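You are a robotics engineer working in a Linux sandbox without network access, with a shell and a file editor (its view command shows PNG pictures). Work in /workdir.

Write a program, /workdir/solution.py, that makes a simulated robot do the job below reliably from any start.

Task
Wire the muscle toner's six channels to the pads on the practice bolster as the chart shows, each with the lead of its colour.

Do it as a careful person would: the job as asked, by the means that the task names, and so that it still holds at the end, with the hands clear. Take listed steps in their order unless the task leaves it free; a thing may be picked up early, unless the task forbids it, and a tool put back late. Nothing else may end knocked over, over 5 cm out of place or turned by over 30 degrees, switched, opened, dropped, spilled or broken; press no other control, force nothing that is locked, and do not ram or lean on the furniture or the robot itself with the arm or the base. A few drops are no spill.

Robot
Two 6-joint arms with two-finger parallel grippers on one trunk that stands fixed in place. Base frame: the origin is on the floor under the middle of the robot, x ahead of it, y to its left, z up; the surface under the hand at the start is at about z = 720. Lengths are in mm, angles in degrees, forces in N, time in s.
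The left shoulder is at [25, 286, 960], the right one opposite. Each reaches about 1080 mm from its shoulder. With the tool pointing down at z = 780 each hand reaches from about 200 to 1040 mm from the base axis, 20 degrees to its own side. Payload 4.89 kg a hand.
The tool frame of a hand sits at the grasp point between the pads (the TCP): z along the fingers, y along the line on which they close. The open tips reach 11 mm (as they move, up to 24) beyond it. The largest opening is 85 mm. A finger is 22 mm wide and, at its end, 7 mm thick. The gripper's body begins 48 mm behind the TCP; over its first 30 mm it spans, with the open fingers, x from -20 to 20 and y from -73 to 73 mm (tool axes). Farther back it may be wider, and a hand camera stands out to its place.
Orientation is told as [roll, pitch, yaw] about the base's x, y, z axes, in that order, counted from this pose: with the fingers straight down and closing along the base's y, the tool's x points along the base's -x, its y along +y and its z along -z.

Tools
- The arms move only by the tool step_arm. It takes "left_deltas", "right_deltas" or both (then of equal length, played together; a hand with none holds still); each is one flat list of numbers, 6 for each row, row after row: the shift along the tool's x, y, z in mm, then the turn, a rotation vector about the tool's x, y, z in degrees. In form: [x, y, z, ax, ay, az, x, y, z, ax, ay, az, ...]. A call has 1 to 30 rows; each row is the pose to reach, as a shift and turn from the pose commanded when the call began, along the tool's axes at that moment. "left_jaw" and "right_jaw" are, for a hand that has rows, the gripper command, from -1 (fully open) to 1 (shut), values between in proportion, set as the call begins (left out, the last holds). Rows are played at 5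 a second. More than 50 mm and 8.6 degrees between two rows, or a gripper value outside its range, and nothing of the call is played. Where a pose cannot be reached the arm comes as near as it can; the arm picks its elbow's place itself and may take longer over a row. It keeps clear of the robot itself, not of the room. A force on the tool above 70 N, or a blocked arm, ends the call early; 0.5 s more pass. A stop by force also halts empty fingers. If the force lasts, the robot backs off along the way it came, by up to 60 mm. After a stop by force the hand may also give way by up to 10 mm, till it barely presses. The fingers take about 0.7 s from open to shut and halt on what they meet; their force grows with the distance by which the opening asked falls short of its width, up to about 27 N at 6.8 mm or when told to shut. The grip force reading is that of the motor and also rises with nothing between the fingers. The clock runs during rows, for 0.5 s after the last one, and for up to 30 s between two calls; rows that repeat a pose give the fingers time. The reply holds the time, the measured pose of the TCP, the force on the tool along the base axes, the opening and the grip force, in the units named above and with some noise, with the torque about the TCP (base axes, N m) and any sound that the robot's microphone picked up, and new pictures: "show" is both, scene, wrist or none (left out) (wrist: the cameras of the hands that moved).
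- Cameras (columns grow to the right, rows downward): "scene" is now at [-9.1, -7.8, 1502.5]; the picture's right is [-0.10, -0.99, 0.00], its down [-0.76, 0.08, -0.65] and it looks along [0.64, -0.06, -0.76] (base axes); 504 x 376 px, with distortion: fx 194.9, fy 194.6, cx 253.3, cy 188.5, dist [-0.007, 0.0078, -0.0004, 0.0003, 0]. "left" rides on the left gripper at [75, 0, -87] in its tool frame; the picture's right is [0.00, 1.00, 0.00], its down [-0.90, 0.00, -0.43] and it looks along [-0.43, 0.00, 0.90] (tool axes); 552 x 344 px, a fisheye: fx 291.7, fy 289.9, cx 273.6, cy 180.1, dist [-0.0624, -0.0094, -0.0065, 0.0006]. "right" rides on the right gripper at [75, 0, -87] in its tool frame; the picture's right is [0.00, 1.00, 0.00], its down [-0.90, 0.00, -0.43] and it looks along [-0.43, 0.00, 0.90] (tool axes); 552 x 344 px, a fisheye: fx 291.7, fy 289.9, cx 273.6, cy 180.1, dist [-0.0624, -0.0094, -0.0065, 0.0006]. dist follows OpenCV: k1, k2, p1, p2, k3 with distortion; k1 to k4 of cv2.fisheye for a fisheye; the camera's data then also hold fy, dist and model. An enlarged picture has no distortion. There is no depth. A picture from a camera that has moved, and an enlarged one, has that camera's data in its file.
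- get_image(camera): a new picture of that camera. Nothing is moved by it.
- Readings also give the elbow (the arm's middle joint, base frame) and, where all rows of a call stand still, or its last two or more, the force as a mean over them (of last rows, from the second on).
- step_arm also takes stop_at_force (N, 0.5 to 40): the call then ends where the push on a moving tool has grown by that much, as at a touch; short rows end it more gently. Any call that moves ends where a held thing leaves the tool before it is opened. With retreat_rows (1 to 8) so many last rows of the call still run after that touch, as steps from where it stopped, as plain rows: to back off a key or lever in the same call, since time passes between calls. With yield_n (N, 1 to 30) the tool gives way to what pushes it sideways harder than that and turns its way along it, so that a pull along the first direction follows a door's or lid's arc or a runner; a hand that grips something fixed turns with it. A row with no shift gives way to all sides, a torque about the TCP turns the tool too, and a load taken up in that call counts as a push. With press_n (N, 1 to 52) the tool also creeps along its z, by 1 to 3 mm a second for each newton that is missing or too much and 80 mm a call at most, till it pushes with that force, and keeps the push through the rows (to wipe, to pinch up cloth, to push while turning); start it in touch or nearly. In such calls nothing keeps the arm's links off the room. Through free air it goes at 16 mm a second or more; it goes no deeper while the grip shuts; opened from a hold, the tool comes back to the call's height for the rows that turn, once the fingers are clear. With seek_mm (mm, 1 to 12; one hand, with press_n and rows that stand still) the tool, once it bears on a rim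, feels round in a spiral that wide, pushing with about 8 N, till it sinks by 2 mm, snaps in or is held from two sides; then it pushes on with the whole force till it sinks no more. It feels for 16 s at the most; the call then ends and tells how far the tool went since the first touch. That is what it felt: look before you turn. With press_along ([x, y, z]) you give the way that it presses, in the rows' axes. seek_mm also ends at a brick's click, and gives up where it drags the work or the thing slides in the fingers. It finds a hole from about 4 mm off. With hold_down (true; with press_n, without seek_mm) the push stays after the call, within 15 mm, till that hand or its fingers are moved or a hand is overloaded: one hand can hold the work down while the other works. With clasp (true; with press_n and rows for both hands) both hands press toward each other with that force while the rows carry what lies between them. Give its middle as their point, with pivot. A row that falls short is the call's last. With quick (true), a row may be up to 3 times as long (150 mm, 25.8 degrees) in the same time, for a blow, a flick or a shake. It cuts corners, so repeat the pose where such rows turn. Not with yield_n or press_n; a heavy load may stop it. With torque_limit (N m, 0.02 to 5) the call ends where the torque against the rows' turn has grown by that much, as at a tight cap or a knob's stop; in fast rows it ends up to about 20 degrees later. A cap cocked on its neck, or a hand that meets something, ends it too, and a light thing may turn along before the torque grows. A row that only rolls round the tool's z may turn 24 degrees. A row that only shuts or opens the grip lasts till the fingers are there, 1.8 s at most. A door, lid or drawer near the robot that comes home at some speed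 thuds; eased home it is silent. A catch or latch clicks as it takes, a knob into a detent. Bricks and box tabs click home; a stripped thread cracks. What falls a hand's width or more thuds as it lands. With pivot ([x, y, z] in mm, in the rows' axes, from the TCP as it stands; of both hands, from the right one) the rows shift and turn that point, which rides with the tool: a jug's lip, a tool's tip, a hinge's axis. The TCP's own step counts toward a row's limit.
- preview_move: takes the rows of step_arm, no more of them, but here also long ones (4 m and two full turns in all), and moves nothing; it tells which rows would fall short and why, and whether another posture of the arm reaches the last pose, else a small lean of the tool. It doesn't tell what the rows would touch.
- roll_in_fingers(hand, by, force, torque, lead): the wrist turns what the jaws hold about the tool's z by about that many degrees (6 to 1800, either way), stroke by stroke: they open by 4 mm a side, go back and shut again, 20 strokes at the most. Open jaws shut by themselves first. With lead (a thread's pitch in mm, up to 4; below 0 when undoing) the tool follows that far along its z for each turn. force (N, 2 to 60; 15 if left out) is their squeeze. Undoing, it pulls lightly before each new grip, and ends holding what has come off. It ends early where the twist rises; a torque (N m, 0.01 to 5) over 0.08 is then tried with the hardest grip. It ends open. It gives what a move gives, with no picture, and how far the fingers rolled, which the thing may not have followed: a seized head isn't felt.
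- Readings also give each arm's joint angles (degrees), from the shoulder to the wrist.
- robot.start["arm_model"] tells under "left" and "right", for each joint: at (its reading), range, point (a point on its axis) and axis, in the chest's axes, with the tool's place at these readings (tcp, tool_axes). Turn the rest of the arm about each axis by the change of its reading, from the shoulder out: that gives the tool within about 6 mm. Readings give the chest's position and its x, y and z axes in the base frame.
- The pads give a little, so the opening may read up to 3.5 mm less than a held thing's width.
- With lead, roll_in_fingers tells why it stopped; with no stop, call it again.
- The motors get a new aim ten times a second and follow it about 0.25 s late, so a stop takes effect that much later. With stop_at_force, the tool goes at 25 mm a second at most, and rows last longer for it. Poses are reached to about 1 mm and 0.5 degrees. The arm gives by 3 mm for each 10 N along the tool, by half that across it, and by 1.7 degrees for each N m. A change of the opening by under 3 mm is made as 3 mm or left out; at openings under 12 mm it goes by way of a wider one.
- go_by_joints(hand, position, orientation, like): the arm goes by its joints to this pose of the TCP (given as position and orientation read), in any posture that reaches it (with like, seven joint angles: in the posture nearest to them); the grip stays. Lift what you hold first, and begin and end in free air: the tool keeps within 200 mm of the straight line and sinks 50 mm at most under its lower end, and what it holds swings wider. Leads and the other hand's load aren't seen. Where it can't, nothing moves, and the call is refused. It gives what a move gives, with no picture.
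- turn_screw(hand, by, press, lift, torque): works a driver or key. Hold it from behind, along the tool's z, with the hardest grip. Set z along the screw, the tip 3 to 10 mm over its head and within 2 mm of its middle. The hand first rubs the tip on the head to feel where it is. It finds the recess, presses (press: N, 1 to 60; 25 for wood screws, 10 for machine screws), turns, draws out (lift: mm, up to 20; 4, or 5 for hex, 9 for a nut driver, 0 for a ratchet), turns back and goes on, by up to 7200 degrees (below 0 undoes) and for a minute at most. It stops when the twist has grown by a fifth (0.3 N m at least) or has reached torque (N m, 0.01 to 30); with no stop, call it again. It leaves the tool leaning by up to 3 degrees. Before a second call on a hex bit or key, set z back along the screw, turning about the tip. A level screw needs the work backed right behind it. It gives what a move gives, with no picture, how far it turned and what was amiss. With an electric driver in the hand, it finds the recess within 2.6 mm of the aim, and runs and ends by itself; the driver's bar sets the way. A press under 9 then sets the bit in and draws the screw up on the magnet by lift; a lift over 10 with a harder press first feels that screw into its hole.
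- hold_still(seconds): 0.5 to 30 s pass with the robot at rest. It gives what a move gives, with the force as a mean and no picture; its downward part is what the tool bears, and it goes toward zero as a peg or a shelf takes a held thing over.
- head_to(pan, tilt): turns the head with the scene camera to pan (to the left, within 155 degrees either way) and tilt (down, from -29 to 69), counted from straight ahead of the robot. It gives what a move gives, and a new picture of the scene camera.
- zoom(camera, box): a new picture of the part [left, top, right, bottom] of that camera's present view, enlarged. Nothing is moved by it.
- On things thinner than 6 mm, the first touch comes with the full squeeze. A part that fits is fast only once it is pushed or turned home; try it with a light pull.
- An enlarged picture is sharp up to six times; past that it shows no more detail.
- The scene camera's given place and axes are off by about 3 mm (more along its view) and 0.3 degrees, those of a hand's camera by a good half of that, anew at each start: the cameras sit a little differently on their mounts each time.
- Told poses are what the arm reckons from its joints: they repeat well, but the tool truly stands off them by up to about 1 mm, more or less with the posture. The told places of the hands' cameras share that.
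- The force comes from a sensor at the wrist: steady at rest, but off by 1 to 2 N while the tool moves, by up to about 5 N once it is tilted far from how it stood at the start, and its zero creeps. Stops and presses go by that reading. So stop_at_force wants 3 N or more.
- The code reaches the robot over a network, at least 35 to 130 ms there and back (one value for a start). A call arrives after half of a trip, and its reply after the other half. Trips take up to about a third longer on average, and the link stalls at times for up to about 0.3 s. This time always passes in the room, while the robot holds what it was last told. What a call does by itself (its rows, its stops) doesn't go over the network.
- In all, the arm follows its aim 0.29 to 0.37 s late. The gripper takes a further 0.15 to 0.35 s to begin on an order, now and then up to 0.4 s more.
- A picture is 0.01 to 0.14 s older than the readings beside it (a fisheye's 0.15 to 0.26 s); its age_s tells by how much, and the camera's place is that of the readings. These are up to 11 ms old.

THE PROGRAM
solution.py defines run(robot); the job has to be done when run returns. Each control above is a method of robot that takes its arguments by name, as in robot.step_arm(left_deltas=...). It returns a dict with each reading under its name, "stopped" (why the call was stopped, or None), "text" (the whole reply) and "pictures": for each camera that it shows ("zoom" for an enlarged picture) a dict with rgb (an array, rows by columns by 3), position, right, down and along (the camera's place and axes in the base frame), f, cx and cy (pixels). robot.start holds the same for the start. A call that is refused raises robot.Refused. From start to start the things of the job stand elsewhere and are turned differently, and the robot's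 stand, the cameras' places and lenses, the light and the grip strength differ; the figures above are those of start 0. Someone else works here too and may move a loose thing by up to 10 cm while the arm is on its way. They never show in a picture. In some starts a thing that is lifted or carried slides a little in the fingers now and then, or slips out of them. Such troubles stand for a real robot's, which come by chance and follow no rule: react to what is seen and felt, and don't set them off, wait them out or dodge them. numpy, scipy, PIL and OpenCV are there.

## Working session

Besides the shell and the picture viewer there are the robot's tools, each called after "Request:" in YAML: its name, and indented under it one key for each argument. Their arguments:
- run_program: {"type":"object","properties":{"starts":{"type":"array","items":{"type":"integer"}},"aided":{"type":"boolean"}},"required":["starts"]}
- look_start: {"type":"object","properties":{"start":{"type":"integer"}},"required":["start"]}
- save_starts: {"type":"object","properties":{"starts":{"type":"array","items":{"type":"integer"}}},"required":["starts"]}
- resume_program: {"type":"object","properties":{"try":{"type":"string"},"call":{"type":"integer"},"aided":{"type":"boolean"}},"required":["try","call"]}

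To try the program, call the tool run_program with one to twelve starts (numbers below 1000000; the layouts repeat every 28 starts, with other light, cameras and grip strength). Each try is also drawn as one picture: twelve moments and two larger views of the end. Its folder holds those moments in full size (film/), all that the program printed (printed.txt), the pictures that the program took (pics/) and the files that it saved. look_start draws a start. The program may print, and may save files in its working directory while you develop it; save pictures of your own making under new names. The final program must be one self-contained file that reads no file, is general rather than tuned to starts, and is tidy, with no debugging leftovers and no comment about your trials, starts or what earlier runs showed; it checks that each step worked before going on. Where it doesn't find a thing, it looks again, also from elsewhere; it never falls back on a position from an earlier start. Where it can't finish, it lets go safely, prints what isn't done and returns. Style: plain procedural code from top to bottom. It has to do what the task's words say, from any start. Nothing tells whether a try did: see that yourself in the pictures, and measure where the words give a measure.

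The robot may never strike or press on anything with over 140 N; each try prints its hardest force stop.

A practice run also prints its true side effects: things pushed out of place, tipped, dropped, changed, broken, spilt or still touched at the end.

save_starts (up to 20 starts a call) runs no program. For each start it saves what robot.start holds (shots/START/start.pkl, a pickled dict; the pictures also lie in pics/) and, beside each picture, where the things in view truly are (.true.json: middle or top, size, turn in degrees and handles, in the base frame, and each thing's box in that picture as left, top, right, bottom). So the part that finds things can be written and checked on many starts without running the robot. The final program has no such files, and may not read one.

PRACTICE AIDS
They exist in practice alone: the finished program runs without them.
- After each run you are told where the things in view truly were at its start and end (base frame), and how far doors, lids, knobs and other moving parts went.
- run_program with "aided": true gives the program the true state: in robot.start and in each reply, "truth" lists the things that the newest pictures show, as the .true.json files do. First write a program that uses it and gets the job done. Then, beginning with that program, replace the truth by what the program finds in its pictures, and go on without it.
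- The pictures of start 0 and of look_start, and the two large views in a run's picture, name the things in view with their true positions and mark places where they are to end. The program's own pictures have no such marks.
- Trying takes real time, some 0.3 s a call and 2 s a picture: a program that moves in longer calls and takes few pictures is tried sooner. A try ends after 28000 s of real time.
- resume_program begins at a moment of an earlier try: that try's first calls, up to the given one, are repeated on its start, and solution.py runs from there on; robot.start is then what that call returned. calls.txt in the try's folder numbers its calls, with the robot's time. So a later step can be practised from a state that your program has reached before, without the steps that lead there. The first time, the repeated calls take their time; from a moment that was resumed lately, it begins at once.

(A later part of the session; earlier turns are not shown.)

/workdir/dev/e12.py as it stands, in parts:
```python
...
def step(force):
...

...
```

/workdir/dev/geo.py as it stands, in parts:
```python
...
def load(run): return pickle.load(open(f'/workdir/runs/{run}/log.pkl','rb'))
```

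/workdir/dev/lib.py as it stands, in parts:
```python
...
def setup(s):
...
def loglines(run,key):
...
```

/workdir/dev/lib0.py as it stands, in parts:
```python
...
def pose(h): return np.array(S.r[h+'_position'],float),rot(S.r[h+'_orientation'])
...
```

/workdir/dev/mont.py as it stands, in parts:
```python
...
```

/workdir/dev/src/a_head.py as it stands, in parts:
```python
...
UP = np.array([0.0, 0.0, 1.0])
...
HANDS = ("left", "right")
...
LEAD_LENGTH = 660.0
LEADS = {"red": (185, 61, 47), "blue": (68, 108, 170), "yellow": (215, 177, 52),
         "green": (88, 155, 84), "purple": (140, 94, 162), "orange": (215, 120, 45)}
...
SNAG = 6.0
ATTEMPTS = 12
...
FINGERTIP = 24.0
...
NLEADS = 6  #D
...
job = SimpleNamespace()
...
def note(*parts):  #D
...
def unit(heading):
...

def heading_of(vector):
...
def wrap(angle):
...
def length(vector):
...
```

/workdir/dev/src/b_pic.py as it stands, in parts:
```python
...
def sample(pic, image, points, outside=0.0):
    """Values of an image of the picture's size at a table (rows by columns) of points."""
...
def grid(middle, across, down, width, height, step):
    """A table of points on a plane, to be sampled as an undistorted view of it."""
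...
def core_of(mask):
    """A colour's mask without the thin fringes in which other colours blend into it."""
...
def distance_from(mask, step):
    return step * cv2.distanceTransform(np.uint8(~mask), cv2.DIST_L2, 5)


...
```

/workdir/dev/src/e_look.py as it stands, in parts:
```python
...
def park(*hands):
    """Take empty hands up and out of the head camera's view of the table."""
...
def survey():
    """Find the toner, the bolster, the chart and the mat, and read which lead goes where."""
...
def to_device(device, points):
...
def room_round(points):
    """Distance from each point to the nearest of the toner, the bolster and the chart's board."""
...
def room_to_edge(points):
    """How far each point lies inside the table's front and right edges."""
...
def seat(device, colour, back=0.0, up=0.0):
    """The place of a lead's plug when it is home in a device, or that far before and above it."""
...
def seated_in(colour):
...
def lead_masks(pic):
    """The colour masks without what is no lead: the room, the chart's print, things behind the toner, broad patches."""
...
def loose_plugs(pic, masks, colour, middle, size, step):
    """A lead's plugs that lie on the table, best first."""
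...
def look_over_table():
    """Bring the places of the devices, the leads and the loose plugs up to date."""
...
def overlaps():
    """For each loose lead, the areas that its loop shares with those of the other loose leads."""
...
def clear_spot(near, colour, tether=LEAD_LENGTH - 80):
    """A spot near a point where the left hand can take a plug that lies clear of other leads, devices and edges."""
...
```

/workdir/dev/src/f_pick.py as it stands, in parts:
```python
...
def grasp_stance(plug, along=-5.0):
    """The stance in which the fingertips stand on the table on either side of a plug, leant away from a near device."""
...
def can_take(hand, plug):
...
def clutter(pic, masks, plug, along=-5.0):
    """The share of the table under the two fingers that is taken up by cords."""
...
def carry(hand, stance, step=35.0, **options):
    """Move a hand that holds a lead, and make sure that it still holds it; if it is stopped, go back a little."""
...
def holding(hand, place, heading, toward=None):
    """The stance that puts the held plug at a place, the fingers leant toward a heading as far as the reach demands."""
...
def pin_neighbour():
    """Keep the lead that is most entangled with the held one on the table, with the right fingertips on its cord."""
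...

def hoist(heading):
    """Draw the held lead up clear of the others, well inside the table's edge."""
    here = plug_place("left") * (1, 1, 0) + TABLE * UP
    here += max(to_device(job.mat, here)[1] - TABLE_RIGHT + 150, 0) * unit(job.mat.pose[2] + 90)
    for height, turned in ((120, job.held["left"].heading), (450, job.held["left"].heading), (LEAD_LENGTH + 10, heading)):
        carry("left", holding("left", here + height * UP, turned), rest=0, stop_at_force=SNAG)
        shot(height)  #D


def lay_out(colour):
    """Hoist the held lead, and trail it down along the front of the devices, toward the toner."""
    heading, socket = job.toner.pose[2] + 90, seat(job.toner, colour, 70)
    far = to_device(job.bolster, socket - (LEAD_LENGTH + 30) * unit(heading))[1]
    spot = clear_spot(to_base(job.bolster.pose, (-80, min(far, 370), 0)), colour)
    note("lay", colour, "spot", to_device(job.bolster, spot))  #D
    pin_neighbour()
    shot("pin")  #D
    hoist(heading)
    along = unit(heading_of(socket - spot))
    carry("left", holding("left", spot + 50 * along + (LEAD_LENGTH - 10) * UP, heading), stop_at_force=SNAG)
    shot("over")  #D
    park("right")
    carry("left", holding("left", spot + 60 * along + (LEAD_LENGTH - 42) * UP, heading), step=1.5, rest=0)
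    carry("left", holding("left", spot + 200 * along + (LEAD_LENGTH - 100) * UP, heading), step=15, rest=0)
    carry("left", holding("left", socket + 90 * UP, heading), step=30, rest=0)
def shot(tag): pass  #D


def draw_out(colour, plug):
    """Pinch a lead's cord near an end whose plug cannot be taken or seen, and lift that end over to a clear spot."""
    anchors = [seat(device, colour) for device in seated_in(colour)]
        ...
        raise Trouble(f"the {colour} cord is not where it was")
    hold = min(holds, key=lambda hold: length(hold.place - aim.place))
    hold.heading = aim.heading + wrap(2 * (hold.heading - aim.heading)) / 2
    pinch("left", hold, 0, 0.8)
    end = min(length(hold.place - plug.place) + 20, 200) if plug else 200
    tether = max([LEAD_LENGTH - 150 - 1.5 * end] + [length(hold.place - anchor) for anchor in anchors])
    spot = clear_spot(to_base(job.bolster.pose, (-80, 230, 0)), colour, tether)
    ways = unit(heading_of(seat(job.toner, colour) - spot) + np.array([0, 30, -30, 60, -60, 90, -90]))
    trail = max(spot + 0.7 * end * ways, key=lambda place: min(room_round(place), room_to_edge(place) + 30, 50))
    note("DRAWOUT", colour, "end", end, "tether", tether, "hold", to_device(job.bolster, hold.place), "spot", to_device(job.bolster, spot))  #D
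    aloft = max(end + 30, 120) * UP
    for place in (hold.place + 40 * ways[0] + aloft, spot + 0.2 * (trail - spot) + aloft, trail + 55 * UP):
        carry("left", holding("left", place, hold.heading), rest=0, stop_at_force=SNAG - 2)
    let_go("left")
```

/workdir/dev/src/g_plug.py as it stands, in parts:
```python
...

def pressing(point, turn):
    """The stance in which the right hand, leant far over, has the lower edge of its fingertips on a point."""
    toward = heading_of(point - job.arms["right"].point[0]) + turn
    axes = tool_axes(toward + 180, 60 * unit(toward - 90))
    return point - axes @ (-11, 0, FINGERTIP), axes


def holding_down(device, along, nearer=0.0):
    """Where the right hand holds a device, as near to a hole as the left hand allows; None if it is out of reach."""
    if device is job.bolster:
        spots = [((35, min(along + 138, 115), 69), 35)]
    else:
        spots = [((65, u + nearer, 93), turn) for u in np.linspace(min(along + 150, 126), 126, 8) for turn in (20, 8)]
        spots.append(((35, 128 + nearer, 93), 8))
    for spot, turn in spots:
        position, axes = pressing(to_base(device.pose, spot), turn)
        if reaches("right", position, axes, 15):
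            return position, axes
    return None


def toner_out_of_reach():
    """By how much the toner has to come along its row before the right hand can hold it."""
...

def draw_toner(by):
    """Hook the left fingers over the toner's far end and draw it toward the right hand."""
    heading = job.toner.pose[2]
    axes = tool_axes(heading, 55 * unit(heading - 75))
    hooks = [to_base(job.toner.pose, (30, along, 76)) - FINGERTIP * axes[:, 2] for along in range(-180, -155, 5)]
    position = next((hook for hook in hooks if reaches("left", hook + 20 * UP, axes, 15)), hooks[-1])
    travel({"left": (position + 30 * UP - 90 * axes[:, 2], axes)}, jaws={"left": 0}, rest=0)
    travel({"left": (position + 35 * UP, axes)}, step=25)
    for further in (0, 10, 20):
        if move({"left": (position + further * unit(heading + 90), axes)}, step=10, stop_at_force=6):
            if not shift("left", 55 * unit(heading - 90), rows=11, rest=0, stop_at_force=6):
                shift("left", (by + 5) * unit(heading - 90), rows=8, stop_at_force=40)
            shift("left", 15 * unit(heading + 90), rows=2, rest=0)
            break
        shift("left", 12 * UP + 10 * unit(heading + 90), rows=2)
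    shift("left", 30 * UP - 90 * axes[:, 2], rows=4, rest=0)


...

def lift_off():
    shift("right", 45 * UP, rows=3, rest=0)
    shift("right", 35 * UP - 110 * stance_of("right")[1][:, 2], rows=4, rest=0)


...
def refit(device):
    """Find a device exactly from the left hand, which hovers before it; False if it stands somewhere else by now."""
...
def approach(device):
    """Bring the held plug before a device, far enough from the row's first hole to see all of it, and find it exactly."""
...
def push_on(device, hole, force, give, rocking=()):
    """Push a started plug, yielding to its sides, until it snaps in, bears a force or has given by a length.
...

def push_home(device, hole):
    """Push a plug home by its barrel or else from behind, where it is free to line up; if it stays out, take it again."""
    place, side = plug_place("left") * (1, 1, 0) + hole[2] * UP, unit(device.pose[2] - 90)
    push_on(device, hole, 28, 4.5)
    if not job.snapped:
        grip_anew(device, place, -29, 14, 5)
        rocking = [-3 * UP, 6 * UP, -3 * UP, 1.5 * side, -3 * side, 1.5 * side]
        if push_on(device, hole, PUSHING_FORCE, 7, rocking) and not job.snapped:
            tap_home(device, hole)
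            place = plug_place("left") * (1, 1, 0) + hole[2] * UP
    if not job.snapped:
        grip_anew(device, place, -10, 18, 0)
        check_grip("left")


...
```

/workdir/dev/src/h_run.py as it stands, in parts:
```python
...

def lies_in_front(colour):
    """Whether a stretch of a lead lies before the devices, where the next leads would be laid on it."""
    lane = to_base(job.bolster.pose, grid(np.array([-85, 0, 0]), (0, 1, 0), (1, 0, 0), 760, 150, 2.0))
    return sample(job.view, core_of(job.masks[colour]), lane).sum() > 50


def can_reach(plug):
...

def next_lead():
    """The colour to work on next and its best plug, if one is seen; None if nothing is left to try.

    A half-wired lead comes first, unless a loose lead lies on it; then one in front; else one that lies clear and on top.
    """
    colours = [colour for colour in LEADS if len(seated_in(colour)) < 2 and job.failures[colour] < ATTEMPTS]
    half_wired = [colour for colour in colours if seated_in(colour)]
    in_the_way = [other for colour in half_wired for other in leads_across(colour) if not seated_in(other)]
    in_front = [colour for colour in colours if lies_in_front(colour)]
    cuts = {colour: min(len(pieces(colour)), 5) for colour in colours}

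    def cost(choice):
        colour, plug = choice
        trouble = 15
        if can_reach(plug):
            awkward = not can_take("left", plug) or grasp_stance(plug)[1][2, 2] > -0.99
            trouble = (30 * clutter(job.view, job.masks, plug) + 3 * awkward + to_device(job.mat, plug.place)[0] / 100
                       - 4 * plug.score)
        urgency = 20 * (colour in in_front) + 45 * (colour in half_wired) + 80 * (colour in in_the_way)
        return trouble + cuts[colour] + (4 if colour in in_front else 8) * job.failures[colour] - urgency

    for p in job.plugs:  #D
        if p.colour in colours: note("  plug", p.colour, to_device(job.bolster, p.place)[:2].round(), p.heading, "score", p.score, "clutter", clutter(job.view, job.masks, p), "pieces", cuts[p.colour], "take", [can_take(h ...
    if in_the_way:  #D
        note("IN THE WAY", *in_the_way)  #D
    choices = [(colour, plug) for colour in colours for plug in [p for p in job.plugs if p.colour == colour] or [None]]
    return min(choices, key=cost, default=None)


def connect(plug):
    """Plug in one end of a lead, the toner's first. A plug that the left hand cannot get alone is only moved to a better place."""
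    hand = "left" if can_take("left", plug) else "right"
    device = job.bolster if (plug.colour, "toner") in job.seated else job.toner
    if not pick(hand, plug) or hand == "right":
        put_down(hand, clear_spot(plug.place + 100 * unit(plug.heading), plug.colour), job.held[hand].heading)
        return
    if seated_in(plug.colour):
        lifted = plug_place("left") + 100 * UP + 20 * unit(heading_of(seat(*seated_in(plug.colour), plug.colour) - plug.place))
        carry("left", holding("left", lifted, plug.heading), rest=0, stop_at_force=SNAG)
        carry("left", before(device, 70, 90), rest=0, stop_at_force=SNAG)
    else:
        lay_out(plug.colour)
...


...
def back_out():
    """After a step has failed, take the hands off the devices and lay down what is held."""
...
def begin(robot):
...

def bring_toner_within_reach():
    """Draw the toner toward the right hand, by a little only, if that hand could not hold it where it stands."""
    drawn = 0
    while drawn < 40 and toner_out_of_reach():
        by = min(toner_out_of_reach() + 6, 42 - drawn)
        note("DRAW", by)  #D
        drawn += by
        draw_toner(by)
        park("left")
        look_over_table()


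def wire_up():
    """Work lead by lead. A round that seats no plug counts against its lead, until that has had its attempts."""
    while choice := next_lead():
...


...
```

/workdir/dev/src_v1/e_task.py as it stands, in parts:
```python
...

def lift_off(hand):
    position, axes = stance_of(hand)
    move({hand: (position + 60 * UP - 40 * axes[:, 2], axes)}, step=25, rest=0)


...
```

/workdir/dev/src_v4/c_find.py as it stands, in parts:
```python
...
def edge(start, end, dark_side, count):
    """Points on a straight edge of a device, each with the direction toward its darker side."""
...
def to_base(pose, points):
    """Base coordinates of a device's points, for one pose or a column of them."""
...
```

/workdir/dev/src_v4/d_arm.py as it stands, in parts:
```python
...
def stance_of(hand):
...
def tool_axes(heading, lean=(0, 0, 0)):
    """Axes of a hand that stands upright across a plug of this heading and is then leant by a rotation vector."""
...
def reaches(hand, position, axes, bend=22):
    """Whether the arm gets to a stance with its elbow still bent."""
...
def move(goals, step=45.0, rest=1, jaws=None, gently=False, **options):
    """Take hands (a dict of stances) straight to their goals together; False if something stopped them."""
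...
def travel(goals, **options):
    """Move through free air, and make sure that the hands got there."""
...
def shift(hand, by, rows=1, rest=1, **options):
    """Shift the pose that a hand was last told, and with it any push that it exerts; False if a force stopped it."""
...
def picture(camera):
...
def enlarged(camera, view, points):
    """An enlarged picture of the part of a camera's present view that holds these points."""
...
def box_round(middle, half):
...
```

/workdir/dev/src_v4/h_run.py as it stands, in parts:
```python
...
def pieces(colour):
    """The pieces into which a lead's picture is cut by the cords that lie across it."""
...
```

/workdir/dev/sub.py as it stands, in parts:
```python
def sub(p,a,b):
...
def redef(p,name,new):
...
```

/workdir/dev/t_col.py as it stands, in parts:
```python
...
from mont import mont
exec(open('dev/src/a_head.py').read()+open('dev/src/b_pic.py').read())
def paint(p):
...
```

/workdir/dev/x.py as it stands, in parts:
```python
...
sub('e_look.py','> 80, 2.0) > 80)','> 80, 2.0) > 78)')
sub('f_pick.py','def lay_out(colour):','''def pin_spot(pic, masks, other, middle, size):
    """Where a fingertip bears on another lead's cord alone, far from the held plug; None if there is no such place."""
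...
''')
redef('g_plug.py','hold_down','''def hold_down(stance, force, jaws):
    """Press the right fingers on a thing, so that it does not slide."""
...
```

```bash
cd /workdir; cat dev/t_lay.py; cat > dev/t_land.py <<'P'
exec(open('dev/lib.py').read())
setup(1)
for r in sorted(sum([glob.glob('runs/'+a) for a in sys.argv[1:]],[])):
    run=r[5:]; V=sorted(glob.glob(r+'/view_*.pkl'),key=lambda f:int(f.split('_')[-1][:-4])); N=[int(f.split('_')[-1][:-4]) for f in V]
    for n,w in loglines(run,'lay'):
        c=w[1]; spot=eval(' '.join(w[3:])); k=[i for i,m in enumerate(N) if m>n]
        if not k: continue
        pic,poses,job.wiring,job.seated,plugs=pickle.load(open(V[k[0]],'rb'))
        for d,p in zip((job.toner,job.bolster,job.chart,job.mat),poses): d.pose=p
        if (c,'toner') not in job.seated: continue
        P=[p for p in plugs if p['colour']==c]
        s='%s %-6s n%d edge %4.0f tonerx %4.0f spot %4.0f %4.0f'%(run,c,len(job.seated)//2,-room_to_edge(to_base(job.bolster.pose,(0,150,0))),to_device(job.bolster,seat(job.toner,c,-14))[0],spot[0],spot[1])
        if P:
            q=to_device(job.bolster,P[0]['place']); s+=' land %4.0f %4.0f (%4.0f %4.0f) hd %4.0f toedge %3.0f room %3.0f'%(q[0],q[1],q[0]-spot[0],q[1]-spot[1],wrap(P[0]['heading']-job.bolster.pose[2]+90),room_to_edge(P[0]['place']),room_round(P[0]['place']))
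        print(s)
P
python dev/t_land.py '035_*' '040_*'
```

```text
exec(open('/workdir/dev/lib.py').read())
setup(1); ims=[];lab=[]
for r in sorted(sum([glob.glob('/workdir/runs/%s'%a) for a in sys.argv[1:]],[])):
    fs=sorted(glob.glob(r+'/view_*.pkl'),key=lambda f:int(f.split('_')[-1][:-4])); prev=set()
    lays=loglines(r.split('/')[-1],'lay')
    for f in fs:
        seated=pickle.load(open(f,'rb'))[3]
        new=[c for c,nm in seated-prev if nm=='toner']; prev=set(seated)
        if new:
            p=loadview(f); n=int(f.split('_')[-1][:-4]); step=2.6
            h=job.mat.pose[2]; G=grid(to_base(job.mat.pose,(70,160,2)),unit(h-90),-unit(h),900,330,step)
            im=sample(p,p['rgb'],G)[:,:,::-1].copy()
            L=[w for k,w in lays if k<n and w[1]==new[0]]
            if L:
                s=eval(' '.join(L[-1][3:6])); q=to_device(job.mat,to_base(job.bolster.pose,s)); cv2.circle(im,(int((q[1]-160+450)/step),int((70+165-q[0])/step)),4,(0,0,0),1)
            ims.append(im); lab.append(r.split('/')[-1].replace('start','')+' '+new[0])
mont(ims,'/workdir/v/a.png',5,1,lab)
035_start11 blue   n0 edge -164 tonerx   75 spot  -80  291 land  -93  149 ( -13 -142) hd   -2 toedge  71 room  77
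035_start11 green  n1 edge -163 tonerx   67 spot  -78  359 land  -86  213 (  -7 -146) hd   -1 toedge  83 room  89
035_start11 purple n2 edge -163 tonerx   64 spot  -79  359 land  -65  266 (  14  -94) hd   -2 toedge 108 room 119
035_start11 orange n3 edge -163 tonerx   60 spot  -80  359 land  -57  289 (  23  -70) hd   11 toedge 117 room 138
035_start11 red    n4 edge -163 tonerx   77 spot  -81  248 land -136   90 ( -55 -158) hd    7 toedge  23 room 120
035_start11 yellow n5 edge -163 tonerx   70 spot  -80  333 land -109  169 ( -29 -164) hd   15 toedge  56 room  94
035_start12 green  n0 edge -193 tonerx  -14 spot  -81  363 land -116  162 ( -35 -200) hd   39 toedge  76 room 100
035_start12 purple n1 edge -193 tonerx  -14 spot  -80  363 land -103  269 ( -23  -94) hd    3 toedge  89 room 142
035_start12 blue   n2 edge -193 tonerx   -9 spot  -79  293 land -135  145 ( -56 -148) hd   19 toedge  57 room 119
035_start12 red    n3 edge -193 tonerx    6 spot  -81  247 land -150   94 ( -69 -154) hd   11 toedge  43 room 134
035_start12 yellow n4 edge -193 tonerx   -3 spot  -91  309 land -133  167 ( -41 -142) hd    7 toedge  60 room 117
035_start12 orange n5 edge -193 tonerx  -14 spot  -81  363 land -106  292 ( -25  -71) hd    7 toedge  86 room 162
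035_start13 green  n0 edge -137 tonerx   41 spot  -34  367 land  -53  227 ( -19 -140) hd    6 toedge  80 room  79
035_start13 purple n1 edge -138 tonerx   43 spot  -34  367 land  -52  281 ( -18  -86) hd    6 toedge  78 room 129
035_start13 red    n2 edge -138 tonerx   34 spot  -40  261 land  -97  127 ( -57 -134) hd  -14 toedge  42 room  81
035_start13 yellow n3 edge -138 tonerx   39 spot  -35  347 land  -94  192 ( -59 -155) hd   10 toedge  41 room  86
035_start13 blue   n4 edge -138 tonerx   37 spot  -38  305 land   10  168 (  48 -137) hd  -26 toedge 147 room  11
035_start13 orange n4 edge -137 tonerx   46 spot  -34  367 land  -36  325 (  -2  -42) hd   10 toedge  91 room 169
035_start14 green  n0 edge -186 tonerx   -0 spot  -80  367 land -107  167 ( -27 -200) hd   47 toedge  78 room  92
035_start15 yellow n0 edge -175 tonerx   38 spot  -81  354 land  -90  207 (  -9 -147) hd   -0 toedge  84 room  90
035_start15 orange n1 edge -175 tonerx   42 spot  -81  368 land -106  324 ( -25  -44) hd   -0 toedge  66 room 189
035_start15 green  n2 edge -175 tonerx   40 spot  -80  368 land  -86  223 (  -6 -145) hd   16 toedge  88 room  96
035_start15 blue   n3 edge -174 tonerx   37 spot  -79  313 land  -64  163 (  16 -150) hd   12 toedge 111 room  48
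035_start15 purple n4 edge -175 tonerx   40 spot  -80  368 land  -72  317 (   8  -52) hd   -0 toedge 100 room 169
035_start15 red    n5 edge -174 tonerx   35 spot  -12  264 land  -47  137 ( -35 -126) hd   -0 toedge 128 room  31
035_start17 green  n0 edge -124 tonerx   45 spot  -27  368 land  -67  223 ( -41 -145) hd    4 toedge  55 room  84
035_start17 purple n1 edge -125 tonerx   45 spot  -27  368 land  -40  286 ( -13  -82) hd    4 toedge  81 room 131
035_start17 orange n2 edge -125 tonerx   44 spot  -27  368 land  -39  318 ( -11  -50) hd  -28 toedge  81 room 163
035_start17 yellow n3 edge -124 tonerx   47 spot  -28  337 land  -46  225 ( -18 -112) hd  -15 toedge  75 room  74
035_start17 blue   n4 edge -122 tonerx   45 spot  -23  337 land  -37  192 ( -14 -145) hd  -10 toedge  83 room  41
035_start18 purple n0 edge -186 tonerx  -21 spot  -81  366 land -140  174 ( -59 -192) hd   27 toedge  46 room 125
035_start18 red    n1 edge -186 tonerx   -7 spot  -81  244 land -157  111 ( -76 -133) hd    7 toedge  29 room 141
035_start18 yellow n2 edge -185 tonerx  -15 spot  -79  330 land -139  180 ( -59 -149) hd   15 toedge  47 room 125
035_start18 green  n3 edge -186 tonerx  -17 spot  -79  366 land  -88  166 (  -9 -200) hd   11 toedge  98 room  73
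035_start18 blue   n4 edge -186 tonerx  -10 spot  -80  288 land -106  162 ( -26 -126) hd   15 toedge  80 room  90
035_start18 orange n5 edge -186 tonerx  -25 spot  -79  366 land -126  314 ( -47  -52) hd    3 toedge  59 room 191
040_start12 green  n0 edge -193 tonerx  -13 spot  -79  371 land -125  166 ( -46 -205) hd   35 toedge  68 room 109
040_start12 purple n1 edge -193 tonerx  -14 spot  -81  369 land  -83  269 (  -3 -100) hd    7 toedge 109 room 130
040_start12 blue   n2 edge -193 tonerx  -11 spot  -80  291 land -124  146 ( -44 -145) hd   19 toedge  70 room 108
040_start12 orange n3 edge -193 tonerx  -15 spot  -80  371 land  -88  318 (  -9  -53) hd    7 toedge 104 room 176
040_start12 red    n4 edge -193 tonerx   -5 spot  -80  249 land -140  104 ( -60 -145) hd   11 toedge  54 room 124
040_start12 yellow n5 edge -193 tonerx   -8 spot  -80  329 land -130  180 ( -51 -149) hd   11 toedge  63 room 117
040_start14 green  n0 edge -186 tonerx   -0 spot  -80  371 land -103  167 ( -23 -203) hd   47 toedge  83 room  88
040_start14 yellow n1 edge -186 tonerx    1 spot  -81  337 land -109  178 ( -28 -159) hd    7 toedge  78 room  95
040_start14 purple n2 edge -186 tonerx   -2 spot  -80  371 land  -80  263 (   0 -107) hd   15 toedge 106 room 124
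040_start14 blue   n3 edge -186 tonerx    2 spot  -80  295 land -139  147 ( -59 -147) hd   15 toedge  47 room 123
040_start14 red    n4 edge -186 tonerx    5 spot  -81  251 land -145  105 ( -64 -146) hd   11 toedge  42 room 129
040_start14 orange n5 edge -186 tonerx   -3 spot  -80  369 land  -67  292 (  13  -77) hd    7 toedge 118 room 144
040_start16 red    n0 edge -165 tonerx   41 spot  -79  288 land  -84  154 (  -5 -134) hd    1 toedge  81 room  68
040_start16 orange n1 edge -165 tonerx   69 spot  -80  371 land  -79  333 (   1  -38) hd  -11 toedge  80 room 187
040_start16 green  n2 edge -165 tonerx   58 spot  -81  371 land  -82  257 (  -2 -114) hd  -11 toedge  79 room 120
040_start16 purple n3 edge -165 tonerx   61 spot  -79  370 land  -62  317 (  17  -53) hd    1 toedge  96 room 167
040_start16 yellow n4 edge -165 tonerx   49 spot  -80  369 land  -87  214 (  -7 -155) hd   21 toedge  75 room  91
040_start17 green  n0 edge -124 tonerx   42 spot  -42  368 land  -75  224 ( -33 -145) hd    0 toedge  46 room  89
040_start17 red    n1 edge -124 tonerx   43 spot  -45  259 land  -58  119 ( -13 -140) hd    5 toedge  67 room  42
040_start17 purple n2 edge -124 tonerx   42 spot  -42  369 land  -72  275 ( -30  -94) hd    8 toedge  48 room 131
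040_start17 yellow n3 edge  -50 tonerx   -3 spot  -43  341
040_start17 orange n4 edge  -35 tonerx  -10 spot   97  302 land   76  270 ( -21  -32) hd    3 toedge  66 room 113
040_start17 blue   n5 edge  -36 tonerx  -64 spot   77  243
040_start19 blue   n0 edge -151 tonerx   39 spot  -77  298 land  -82  179 (  -4 -119) hd   11 toedge  70 room  69
040_start19 purple n1 edge -151 tonerx   33 spot  -77  371 land  -59  271 (  19 -100) hd    7 toedge  93 room 121
040_start19 orange n2 edge -151 tonerx   32 spot  -78  370 land  -87  330 (  -9  -41) hd   -5 toedge  66 room 187
040_start19 red    n3 edge -151 tonerx   41 spot  -76  255
040_start19 yellow n4 edge -151 tonerx   21 spot  -76  363 land  -93  218 ( -16 -144) hd   11 toedge  60 room  98
040_start19 green  n5 edge -151 tonerx   24 spot  -77  369 land  -57  254 (  20 -115) hd   -5 toedge  94 room 105
040_start2 green  n0 edge -198 tonerx  -35 spot  -80  371 land -103  226 ( -23 -145) hd   12 toedge  93 room 111
040_start2 blue   n1 edge -198 tonerx  -20 spot  -79  308 land -122  133 ( -43 -176) hd    8 toedge  76 room 106
040_start2 orange n2 edge -198 tonerx   -7 spot  -79  371 land -113  308 ( -34  -63) hd    4 toedge  80 room 180
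040_start2 yellow n3 edge -198 tonerx   -8 spot  -80  355 land  -97  221 ( -17 -134) hd    0 toedge  99 room 103
040_start2 red    n4 edge -198 tonerx    5 spot  -81  267 land  -93  114 ( -13 -153) hd   -4 toedge 105 room  77
040_start2 purple n5 edge -198 tonerx   -0 spot  -81  369 land  -95  285 ( -14  -84) hd    8 toedge 100 room 151
```

```bash
cd /workdir; cp -r dev/src dev/src_v5; python - <<'P'
import sys; sys.path.insert(0,'dev')
from sub import *
redef('h_run.py','lies_in_front','''def lies_in_front(colour, width):
    """Whether a stretch of a lead lies in a strip of this width before the bolster, where the next leads are laid."""
    lane = to_base(job.bolster.pose, grid(np.array([-85, 0, 0]), (0, 1, 0), (1, 0, 0), width, 150, 2.0))
    return sample(job.view, core_of(job.masks[colour]), lane).sum() > 50
''')
redef('h_run.py','next_lead','''def urgency(colour):
    """A loose lead right before the bolster comes first, then a half-wired one, then one that lies further along the front."""
    if seated_in(colour):
        return 65
    return 20 * lies_in_front(colour, 760) + 57 * lies_in_front(colour, 300)


def difficulty(plug):
    if not can_reach(plug):
        return 15
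    awkward = not can_take("left", plug) or grasp_stance(plug)[1][2, 2] > -0.99
    return 30 * clutter(job.view, job.masks, plug) + 3 * awkward + to_device(job.mat, plug.place)[0] / 100 - 4 * plug.score


def next_lead():
    """The colour to work on next and its best plug, if one is seen; None if nothing is left to try.

    Of equally urgent leads, those are preferred that lie on top, cross one other at the most and go to a far socket.
    """
    shared, costs = overlaps(), {}
    for colour in LEADS:
        if len(seated_in(colour)) < 2 and job.failures[colour] < ATTEMPTS:
            tangle = min(len(pieces(colour)), 5) + min(sorted(shared[colour].values())[-2] / 100, 10)
            setbacks = job.failures[colour] * (4 if urgency(colour) else 8)
            costs[colour] = tangle + 1.2 * job.wiring[colour][0] + setbacks - urgency(colour)
    for p in job.plugs:  #D
        if p.colour in costs: note("  plug", p.colour, to_device(job.bolster, p.place)[:2].round(), p.heading, "score", p.score, "clutter", clutter(job.view, job.masks, p), "pieces", len(pieces(p.colour)), "take", [can_take(h, p) for h in HANDS], "cost", costs[p.colour], difficulty(p))  #D
    choices = [(colour, plug) for colour in costs for plug in [p for p in job.plugs if p.colour == colour] or [None]]
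    return min(choices, key=lambda choice: costs[choice[0]] + difficulty(choice[1]), default=None)
''')
sub('b_pic.py','return step * cv2.distanceTransform(np.uint8(~mask), cv2.DIST_L2, 5)','return step * np.minimum(cv2.distanceTransform(np.uint8(~mask), cv2.DIST_L2, 5), 1000)')
redef('f_pick.py','lay_out','''def trail(colour, lane):
    """Lower the hoisted lead onto a lane that far before the bolster, drawing it out toward its socket in the toner."""
    heading, socket = job.toner.pose[2] + 90, seat(job.toner, colour, 70)
    far = to_device(job.bolster, socket - (LEAD_LENGTH + 30) * unit(heading))[1]
    spot = clear_spot(to_base(job.bolster.pose, (-lane, min(far, 370), 0)), colour)
    note("lay", colour, "spot", to_device(job.bolster, spot))  #D
    along = unit(heading_of(socket - spot))
    carry("left", holding("left", spot + 50 * along + (LEAD_LENGTH - 10) * UP, heading), stop_at_force=SNAG)
    shot("over")  #D
    park("right")
    carry("left", holding("left", spot + 60 * along + (LEAD_LENGTH - 42) * UP, heading), step=1.5, rest=0)
    carry("left", holding("left", spot + 200 * along + (LEAD_LENGTH - 100) * UP, heading), step=15, rest=0)
    carry("left", holding("left", socket + 90 * UP, heading), step=30, rest=0)
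''')
sub('f_pick.py','''def hoist(heading):
    """Draw the held lead up clear of the others, well inside the table's edge."""
''','''def hoist():
    """Draw the held lead up clear of the others, well inside the table's edge."""
    heading = job.held["left"].heading
''')
sub('f_pick.py','''((120, job.held["left"].heading), (450, job.held["left"].heading), (LEAD_LENGTH + 10, heading))''','''((120, heading), (450, heading), (LEAD_LENGTH + 10, job.toner.pose[2] + 90))''')
sub('f_pick.py','''    trail = max(spot + 0.7''','''    goal = max(spot + 0.7''')
sub('f_pick.py','''0.2 * (trail - spot) + aloft, trail + 55''','''0.2 * (goal - spot) + aloft, goal + 55''')
sub('h_run.py','''def connect(plug):''','''def lay_out(colour):
    """Take the held lead off the heap and up to the toner, until its other plug comes to lie where it can be taken."""
    pin_neighbour()
    shot("pin")  #D
    hoist()
    lane, middle = 62, to_base(job.bolster.pose, (-60, 210, 0))
    for _ in range(3):
        trail(colour, lane)
        approach(job.toner)
        pic = enlarged("scene", picture("scene"), box_round(middle, 230))
        tails = loose_plugs(pic, lead_masks(pic), colour, middle, 460, 1.2)[:1]
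        note("TAIL", colour, *[np.r_[to_device(job.bolster, t.place)[:2], room_to_edge(t.place), room_round(t.place), 10 * t.score].round() for t in tails])  #D
        if any(room_round(tail.place) < 28 for tail in tails):
            lane += 30
        elif any(room_to_edge(tail.place) > 35 for tail in tails):
            return
        else:
            lane -= 35


def connect(plug):''')
redef('g_plug.py','pressing','''def pressing(hand, point, turn):
    """The stance in which a hand, leant far over, has the lower edge of its fingertips on a point."""
    toward = heading_of(point - job.arms[hand].point[0]) + turn
    axes = tool_axes(toward + 180, 60 * unit(toward - 90))
    return point - axes @ (-11, 0, FINGERTIP), axes
''')
sub('g_plug.py','pressing(to_base(device.pose, spot), turn)','pressing("right", to_base(device.pose, spot), turn)')
redef('g_plug.py','draw_toner','''def draw_toner(by):
    """Hook the left fingertips over the toner's far end and draw it toward the right hand."""
    along = unit(job.toner.pose[2] - 90)
    hooks = [pressing("left", to_base(job.toner.pose, (inward, -166, 81)), -15) for inward in range(70, 10, -10)]
    position, axes = next((hook for hook in hooks if reaches("left", *hook, 18)), hooks[-1])
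    travel({"left": (position + 60 * UP - 110 * axes[:, 2], axes)}, jaws={"left": 0}, rest=0)
    travel({"left": (position + 30 * UP, axes)}, step=25)
    move({"left": (position, axes)}, step=10, stop_at_force=6)
    if not shift("left", 30 * along, rows=6, rest=0, stop_at_force=6):
        shift("left", (by + 4) * along, rows=8, stop_at_force=30)
    shift("left", 12 * UP - 6 * along, rest=0)
    lift_off("left")
''')
redef('g_plug.py','lift_off','''def lift_off(hand):
    shift(hand, 45 * UP, rows=3, rest=0)
    shift(hand, 35 * UP - 110 * stance_of(hand)[1][:, 2], rows=4, rest=0)
''')
sub('g_plug.py','''            lift_off()
''','''            lift_off("right")
''')
sub('h_run.py','''        lift_off()
''','''        lift_off("right")
''')
redef('h_run.py','bring_toner_within_reach','''def bring_toner_within_reach():
    """Draw the toner toward the right hand, by a little only, if that hand could not hold it where it stands."""
    places = []
    for _ in range(3):
        heading = job.toner.pose[2]
        travel({"left": (to_base(job.toner.pose, (-50, 20, 135)), tool_axes(heading, 10 * unit(heading)))}, jaws={"left": 12}, rest=2)
        if refit(job.toner):
            places.append(job.toner.pose[:2])
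            by = min(toner_out_of_reach() + 4, 34 - length(places[-1] - places[0]))
            note("DRAW", toner_out_of_reach(), by)  #D
            if by < 5:
                return
            draw_toner(by)
''')
redef('h_run.py','run','''def attempt(step, *arguments):
    """Take a step, and back out of it if it fails; tells whether it has worked."""
    try:
        step(*arguments)
        return True
    except (Trouble, job.robot.Refused) as trouble:
        note("TROUBLE", step.__name__, str(trouble))  #D
        print(f"Setback: {trouble}.")
        picture("scene")  #D
        back_out()
        return False


def wire_up():
    """Work lead by lead. A round that seats no plug counts against its lead, until that has had its attempts."""
    park(*HANDS)
    survey()
    if not job.seated and not holding_down(job.toner, 126, -20):
        attempt(bring_toner_within_reach)
        park("left")
    look_over_table()
    while choice := next_lead():
        if len(job.seated) >= 2 * NLEADS: break  #D
        seated = len(job.seated)
        attempt(work_on, *choice)
        park(*HANDS)
        look_over_table()
        job.failures[choice[0]] += len(job.seated) <= seated


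def report():
    missing = [f"the {colour} lead is not in the {name}" for colour in LEADS for name in ("toner", "bolster")
               if (colour, name) not in job.seated]
    print(f"Not done: {'; '.join(missing)}." if missing else "All six channels are wired as the chart shows.")


def run(robot):
    begin(robot)
    for _ in range(3):
        if attempt(wire_up):
            break
    report()
''')
s=open('dev/src/h_run.py').read()
a=s.index('def wire_up'); b=s.index('def attempt')
open('dev/src/h_run.py','w').write((s[:a]+s[b:]).rstrip('\n')+'\n')
sub('g_plug.py','def push_home(device, hole):','def push_home(device, hole, steadied):')
sub('g_plug.py','push_on(device, hole, 28, 4.5)','push_on(device, hole, 28, 4.5 if steadied else 2.5)')
sub('g_plug.py','PUSHING_FORCE, 7, rocking)','PUSHING_FORCE, 7 if steadied else 0.5, rocking)')
sub('g_plug.py','push_home(device, hole)\n','push_home(device, hole, stance is not None)\n')
P
tail -75 dev/src/h_run.py; cat dev/exp_base.py
cat > dev/e18.py <<'P'
def run(robot):
    begin(robot)
    park(*HANDS); survey()
    attempt(bring_toner_within_reach)
    park("left"); look_over_table()
P
dev/exp0.sh dev/e18.py
```

```text
            if job.held[hand]:
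                lay_aside(hand)
        except (Trouble, job.robot.Refused):
            if job.held[hand]:
                drop = plug_place(hand)[2] - TABLE - 10
                shift(hand, -drop * UP, rows=int(abs(drop) / 25) + 1, rest=0, stop_at_force=4)
        if job.held[hand] or opening(hand) < 9 or stance_of(hand)[0][2] < TABLE + 100:
            let_go(hand)


def begin(robot):
    job.robot, job.now = robot, robot.start
    job.arms = {hand: arm_model(hand) for hand in HANDS}
    job.toner, job.bolster, job.chart, job.mat = toner_model(), bolster_model(), chart_model(), mat_model()
    job.held, job.failures = dict.fromkeys(HANDS), dict.fromkeys(LEADS, 0)
    job.wiring, job.seated, job.snapped = None, set(), False


def bring_toner_within_reach():
    """Draw the toner toward the right hand, by a little only, if that hand could not hold it where it stands."""
    places = []
    for _ in range(3):
        heading = job.toner.pose[2]
        travel({"left": (to_base(job.toner.pose, (-50, 20, 135)), tool_axes(heading, 10 * unit(heading)))}, jaws={"left": 12}, rest=2)
        if refit(job.toner):
            places.append(job.toner.pose[:2])
            by = min(toner_out_of_reach() + 4, 34 - length(places[-1] - places[0]))
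            note("DRAW", toner_out_of_reach(), by)  #D
            if by < 5:
                return
            draw_toner(by)


def attempt(step, *arguments):
    """Take a step, and back out of it if it fails; tells whether it has worked."""
    try:
        step(*arguments)
        return True
    except (Trouble, job.robot.Refused) as trouble:
        note("TROUBLE", step.__name__, str(trouble))  #D
        print(f"Setback: {trouble}.")
        picture("scene")  #D
        back_out()
        return False


def wire_up():
    """Work lead by lead. A round that seats no plug counts against its lead, until that has had its attempts."""
    park(*HANDS)
    survey()
    if not job.seated and not holding_down(job.toner, 126, -20):
        attempt(bring_toner_within_reach)
        park("left")
    look_over_table()
    while choice := next_lead():
        if len(job.seated) >= 2 * NLEADS: break  #D
        seated = len(job.seated)
        attempt(work_on, *choice)
        park(*HANDS)
        look_over_table()
        job.failures[choice[0]] += len(job.seated) <= seated


def report():
    missing = [f"the {colour} lead is not in the {name}" for colour in LEADS for name in ("toner", "bolster")
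               if (colour, name) not in job.seated]
    print(f"Not done: {'; '.join(missing)}." if missing else "All six channels are wired as the chart shows.")


def run(robot):
    begin(robot)
    for _ in range(3):
        if attempt(wire_up):
            break
    report()


def resume(robot, folder, callno):
    import pickle
    begin_ = dict(robot.start)
    job.robot, job.now = robot, robot.start
    job.toner, job.bolster, job.chart, job.mat = toner_model(), bolster_model(), chart_model(), mat_model()
    state = pickle.loads(STATE)
    for k, v in state.items():
        if k in ("toner", "bolster", "chart", "mat"):
            getattr(job, k).pose = v
        else:
            setattr(job, k, v)
    job.failures = dict.fromkeys(LEADS, 0)
    CALLS[0] = callno
    call("hold_still", seconds=0.5)
```

Request:
run_program:
  starts: [7,2,16]

```text
start 7: the program ran to its end; ended at 106 s after 49 calls; force stops 0; side effects: none; picture: runs/044_start7/film.png
truly, at the start (base frame, mm): red toner lead middle [679.0, -149.0, 722.0]; red toner plug middle [558.0, 11.0, 726.0], turned 35.0 degrees; red toner plug middle [576.0, -50.0, 726.0], turned 35.0 degrees; blue toner lead middle [690.0, -283.0, 723.0]; blue toner plug middle [565.0, -133.0, 726.0], turned 36.0 degrees; blue toner plug middle [582.0, -183.0, 726.0], turned 44.0 degrees; yellow toner lead middle [811.0, -188.0, 724.0]; yellow toner plug middle [682.0, -24.0, 726.0], turned 43.0 degrees; yellow toner plug middle [727.0, -92.0, 726.0], turned 25.0 degrees; green toner lead middle [598.0, -263.0, 722.0]; green toner plug middle [493.0, -91.0, 726.0], turned 34.0 degrees; green toner plug middle [509.0, -153.0, 726.0], turned 34.0 degrees; purple toner lead middle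 [764.0, -173.0, 722.0]; purple toner plug middle [619.0, -37.0, 726.0], turned 41.0 degrees; purple toner plug middle [649.0, -89.0, 726.0], turned 50.0 degrees; orange toner lead middle [755.0, -293.0, 723.0]
truly, at the end (base frame, mm): red toner lead middle [679.0, -149.0, 722.0]; red toner plug middle [558.0, 11.0, 726.0], turned 35.0 degrees; red toner plug middle [576.0, -50.0, 726.0], turned 35.0 degrees; blue toner lead middle [690.0, -283.0, 723.0]; blue toner plug middle [565.0, -133.0, 726.0], turned 36.0 degrees; blue toner plug middle [582.0, -183.0, 726.0], turned 44.0 degrees; yellow toner lead middle [811.0, -188.0, 724.0]; yellow toner plug middle [682.0, -24.0, 726.0], turned 43.0 degrees; yellow toner plug middle [727.0, -92.0, 726.0], turned 25.0 degrees; green toner lead middle [598.0, -263.0, 722.0]; green toner plug middle [493.0, -91.0, 726.0], turned 34.0 degrees; green toner plug middle [509.0, -153.0, 726.0], turned 34.0 degrees; purple toner lead middle [764.0, -173.0, 722.0]; purple toner plug middle [619.0, -37.0, 726.0], turned 41.0 degrees; purple toner plug middle [649.0, -89.0, 726.0], turned 50.0 degrees; orange toner lead middle [755.0, -293.0, 723.0]

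start 2: the program ran to its end; ended at 106 s after 49 calls; force stops 0; side effects: none; picture: runs/044_start2/film.png
truly, at the start (base frame, mm): red toner lead middle [737.0, -153.0, 723.0]; red toner plug middle [596.0, -12.0, 726.0], turned 45.0 degrees; red toner plug middle [624.0, -66.0, 726.0], turned 46.0 degrees; blue toner lead middle [713.0, -257.0, 725.0]; blue toner plug middle [568.0, -135.0, 726.0], turned -137.0 degrees; blue toner plug middle [586.0, -176.0, 726.0], turned -124.0 degrees; yellow toner lead middle [825.0, -161.0, 722.0]; yellow toner plug middle [676.0, -25.0, 726.0], turned 51.0 degrees; yellow toner plug middle [708.0, -80.0, 726.0], turned 51.0 degrees; green toner lead middle [617.0, -257.0, 722.0]; green toner plug middle [485.0, -105.0, 726.0], turned 51.0 degrees; green toner plug middle [518.0, -159.0, 726.0], turned 51.0 degrees; purple toner lead middle [791.0, -195.0, 723.0]; purple toner plug middle [653.0, -54.0, 726.0], turned 53.0 degrees; purple toner plug middle [676.0, -105.0, 726.0], turned 46.0 degrees; orange toner lead middle [725.0, -253.0, 723.0]
truly, at the end (base frame, mm): red toner lead middle [737.0, -153.0, 723.0]; red toner plug middle [596.0, -12.0, 726.0], turned 45.0 degrees; red toner plug middle [624.0, -66.0, 726.0], turned 46.0 degrees; blue toner lead middle [713.0, -257.0, 725.0]; blue toner plug middle [568.0, -135.0, 726.0], turned -137.0 degrees; blue toner plug middle [586.0, -176.0, 726.0], turned -124.0 degrees; yellow toner lead middle [825.0, -161.0, 722.0]; yellow toner plug middle [676.0, -25.0, 726.0], turned 51.0 degrees; yellow toner plug middle [708.0, -80.0, 726.0], turned 51.0 degrees; green toner lead middle [617.0, -257.0, 722.0]; green toner plug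 middle [485.0, -105.0, 726.0], turned 51.0 degrees; green toner plug middle [518.0, -159.0, 726.0], turned 51.0 degrees; purple toner lead middle [791.0, -195.0, 723.0]; purple toner plug middle [653.0, -54.0, 726.0], turned 53.0 degrees; purple toner plug middle [676.0, -105.0, 726.0], turned 46.0 degrees; orange toner lead middle [725.0, -253.0, 723.0]

start 16: the program ran to its end; ended at 106 s after 49 calls; force stops 0; side effects: none; picture: runs/044_start16/film.png
truly, at the start (base frame, mm): red toner lead middle [700.0, 17.0, 722.0]; red toner plug middle [503.0, 58.0, 726.0], turned 81.0 degrees; red toner plug middle [559.0, 28.0, 726.0], turned 81.0 degrees; blue toner lead middle [648.0, -248.0, 723.0]; blue toner plug middle [519.0, -92.0, 726.0], turned 44.0 degrees; blue toner plug middle [549.0, -150.0, 726.0], turned 45.0 degrees; yellow toner lead middle [799.0, -153.0, 723.0]; yellow toner plug middle [664.0, -2.0, 726.0], turned 44.0 degrees; yellow toner plug middle [691.0, -62.0, 726.0], turned 41.0 degrees; green toner lead middle [622.0, -260.0, 723.0]; green toner plug middle [466.0, -139.0, 726.0], turned 57.0 degrees; green toner plug middle [495.0, -186.0, 726.0], turned 54.0 degrees; purple toner lead middle [811.0, -207.0, 723.0]; purple toner plug middle [652.0, -76.0, 726.0], turned 53.0 degrees; purple toner plug middle [697.0, -136.0, 726.0], turned 38.0 degrees; orange toner lead middle [732.0, -240.0, 722.0]
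truly, at the end (base frame, mm): red toner lead middle [700.0, 17.0, 722.0]; red toner plug middle [503.0, 58.0, 726.0], turned 81.0 degrees; red toner plug middle [559.0, 28.0, 726.0], turned 81.0 degrees; blue toner lead middle [648.0, -248.0, 723.0]; blue toner plug middle [519.0, -92.0, 726.0], turned 44.0 degrees; blue toner plug middle [549.0, -150.0, 726.0], turned 45.0 degrees; yellow toner lead middle [799.0, -153.0, 723.0]; yellow toner plug middle [664.0, -2.0, 726.0], turned 44.0 degrees; yellow toner plug middle [691.0, -62.0, 726.0], turned 41.0 degrees; green toner lead middle [622.0, -260.0, 723.0]; green toner plug middle [466.0, -139.0, 726.0], turned 57.0 degrees; green toner plug middle [495.0, -186.0, 726.0], turned 54.0 degrees; purple toner lead middle [811.0, -207.0, 723.0]; purple toner plug middle [652.0, -76.0, 726.0], turned 53.0 degrees; purple toner plug middle [697.0, -136.0, 726.0], turned 38.0 degrees; orange toner lead middle [732.0, -240.0, 722.0]
```

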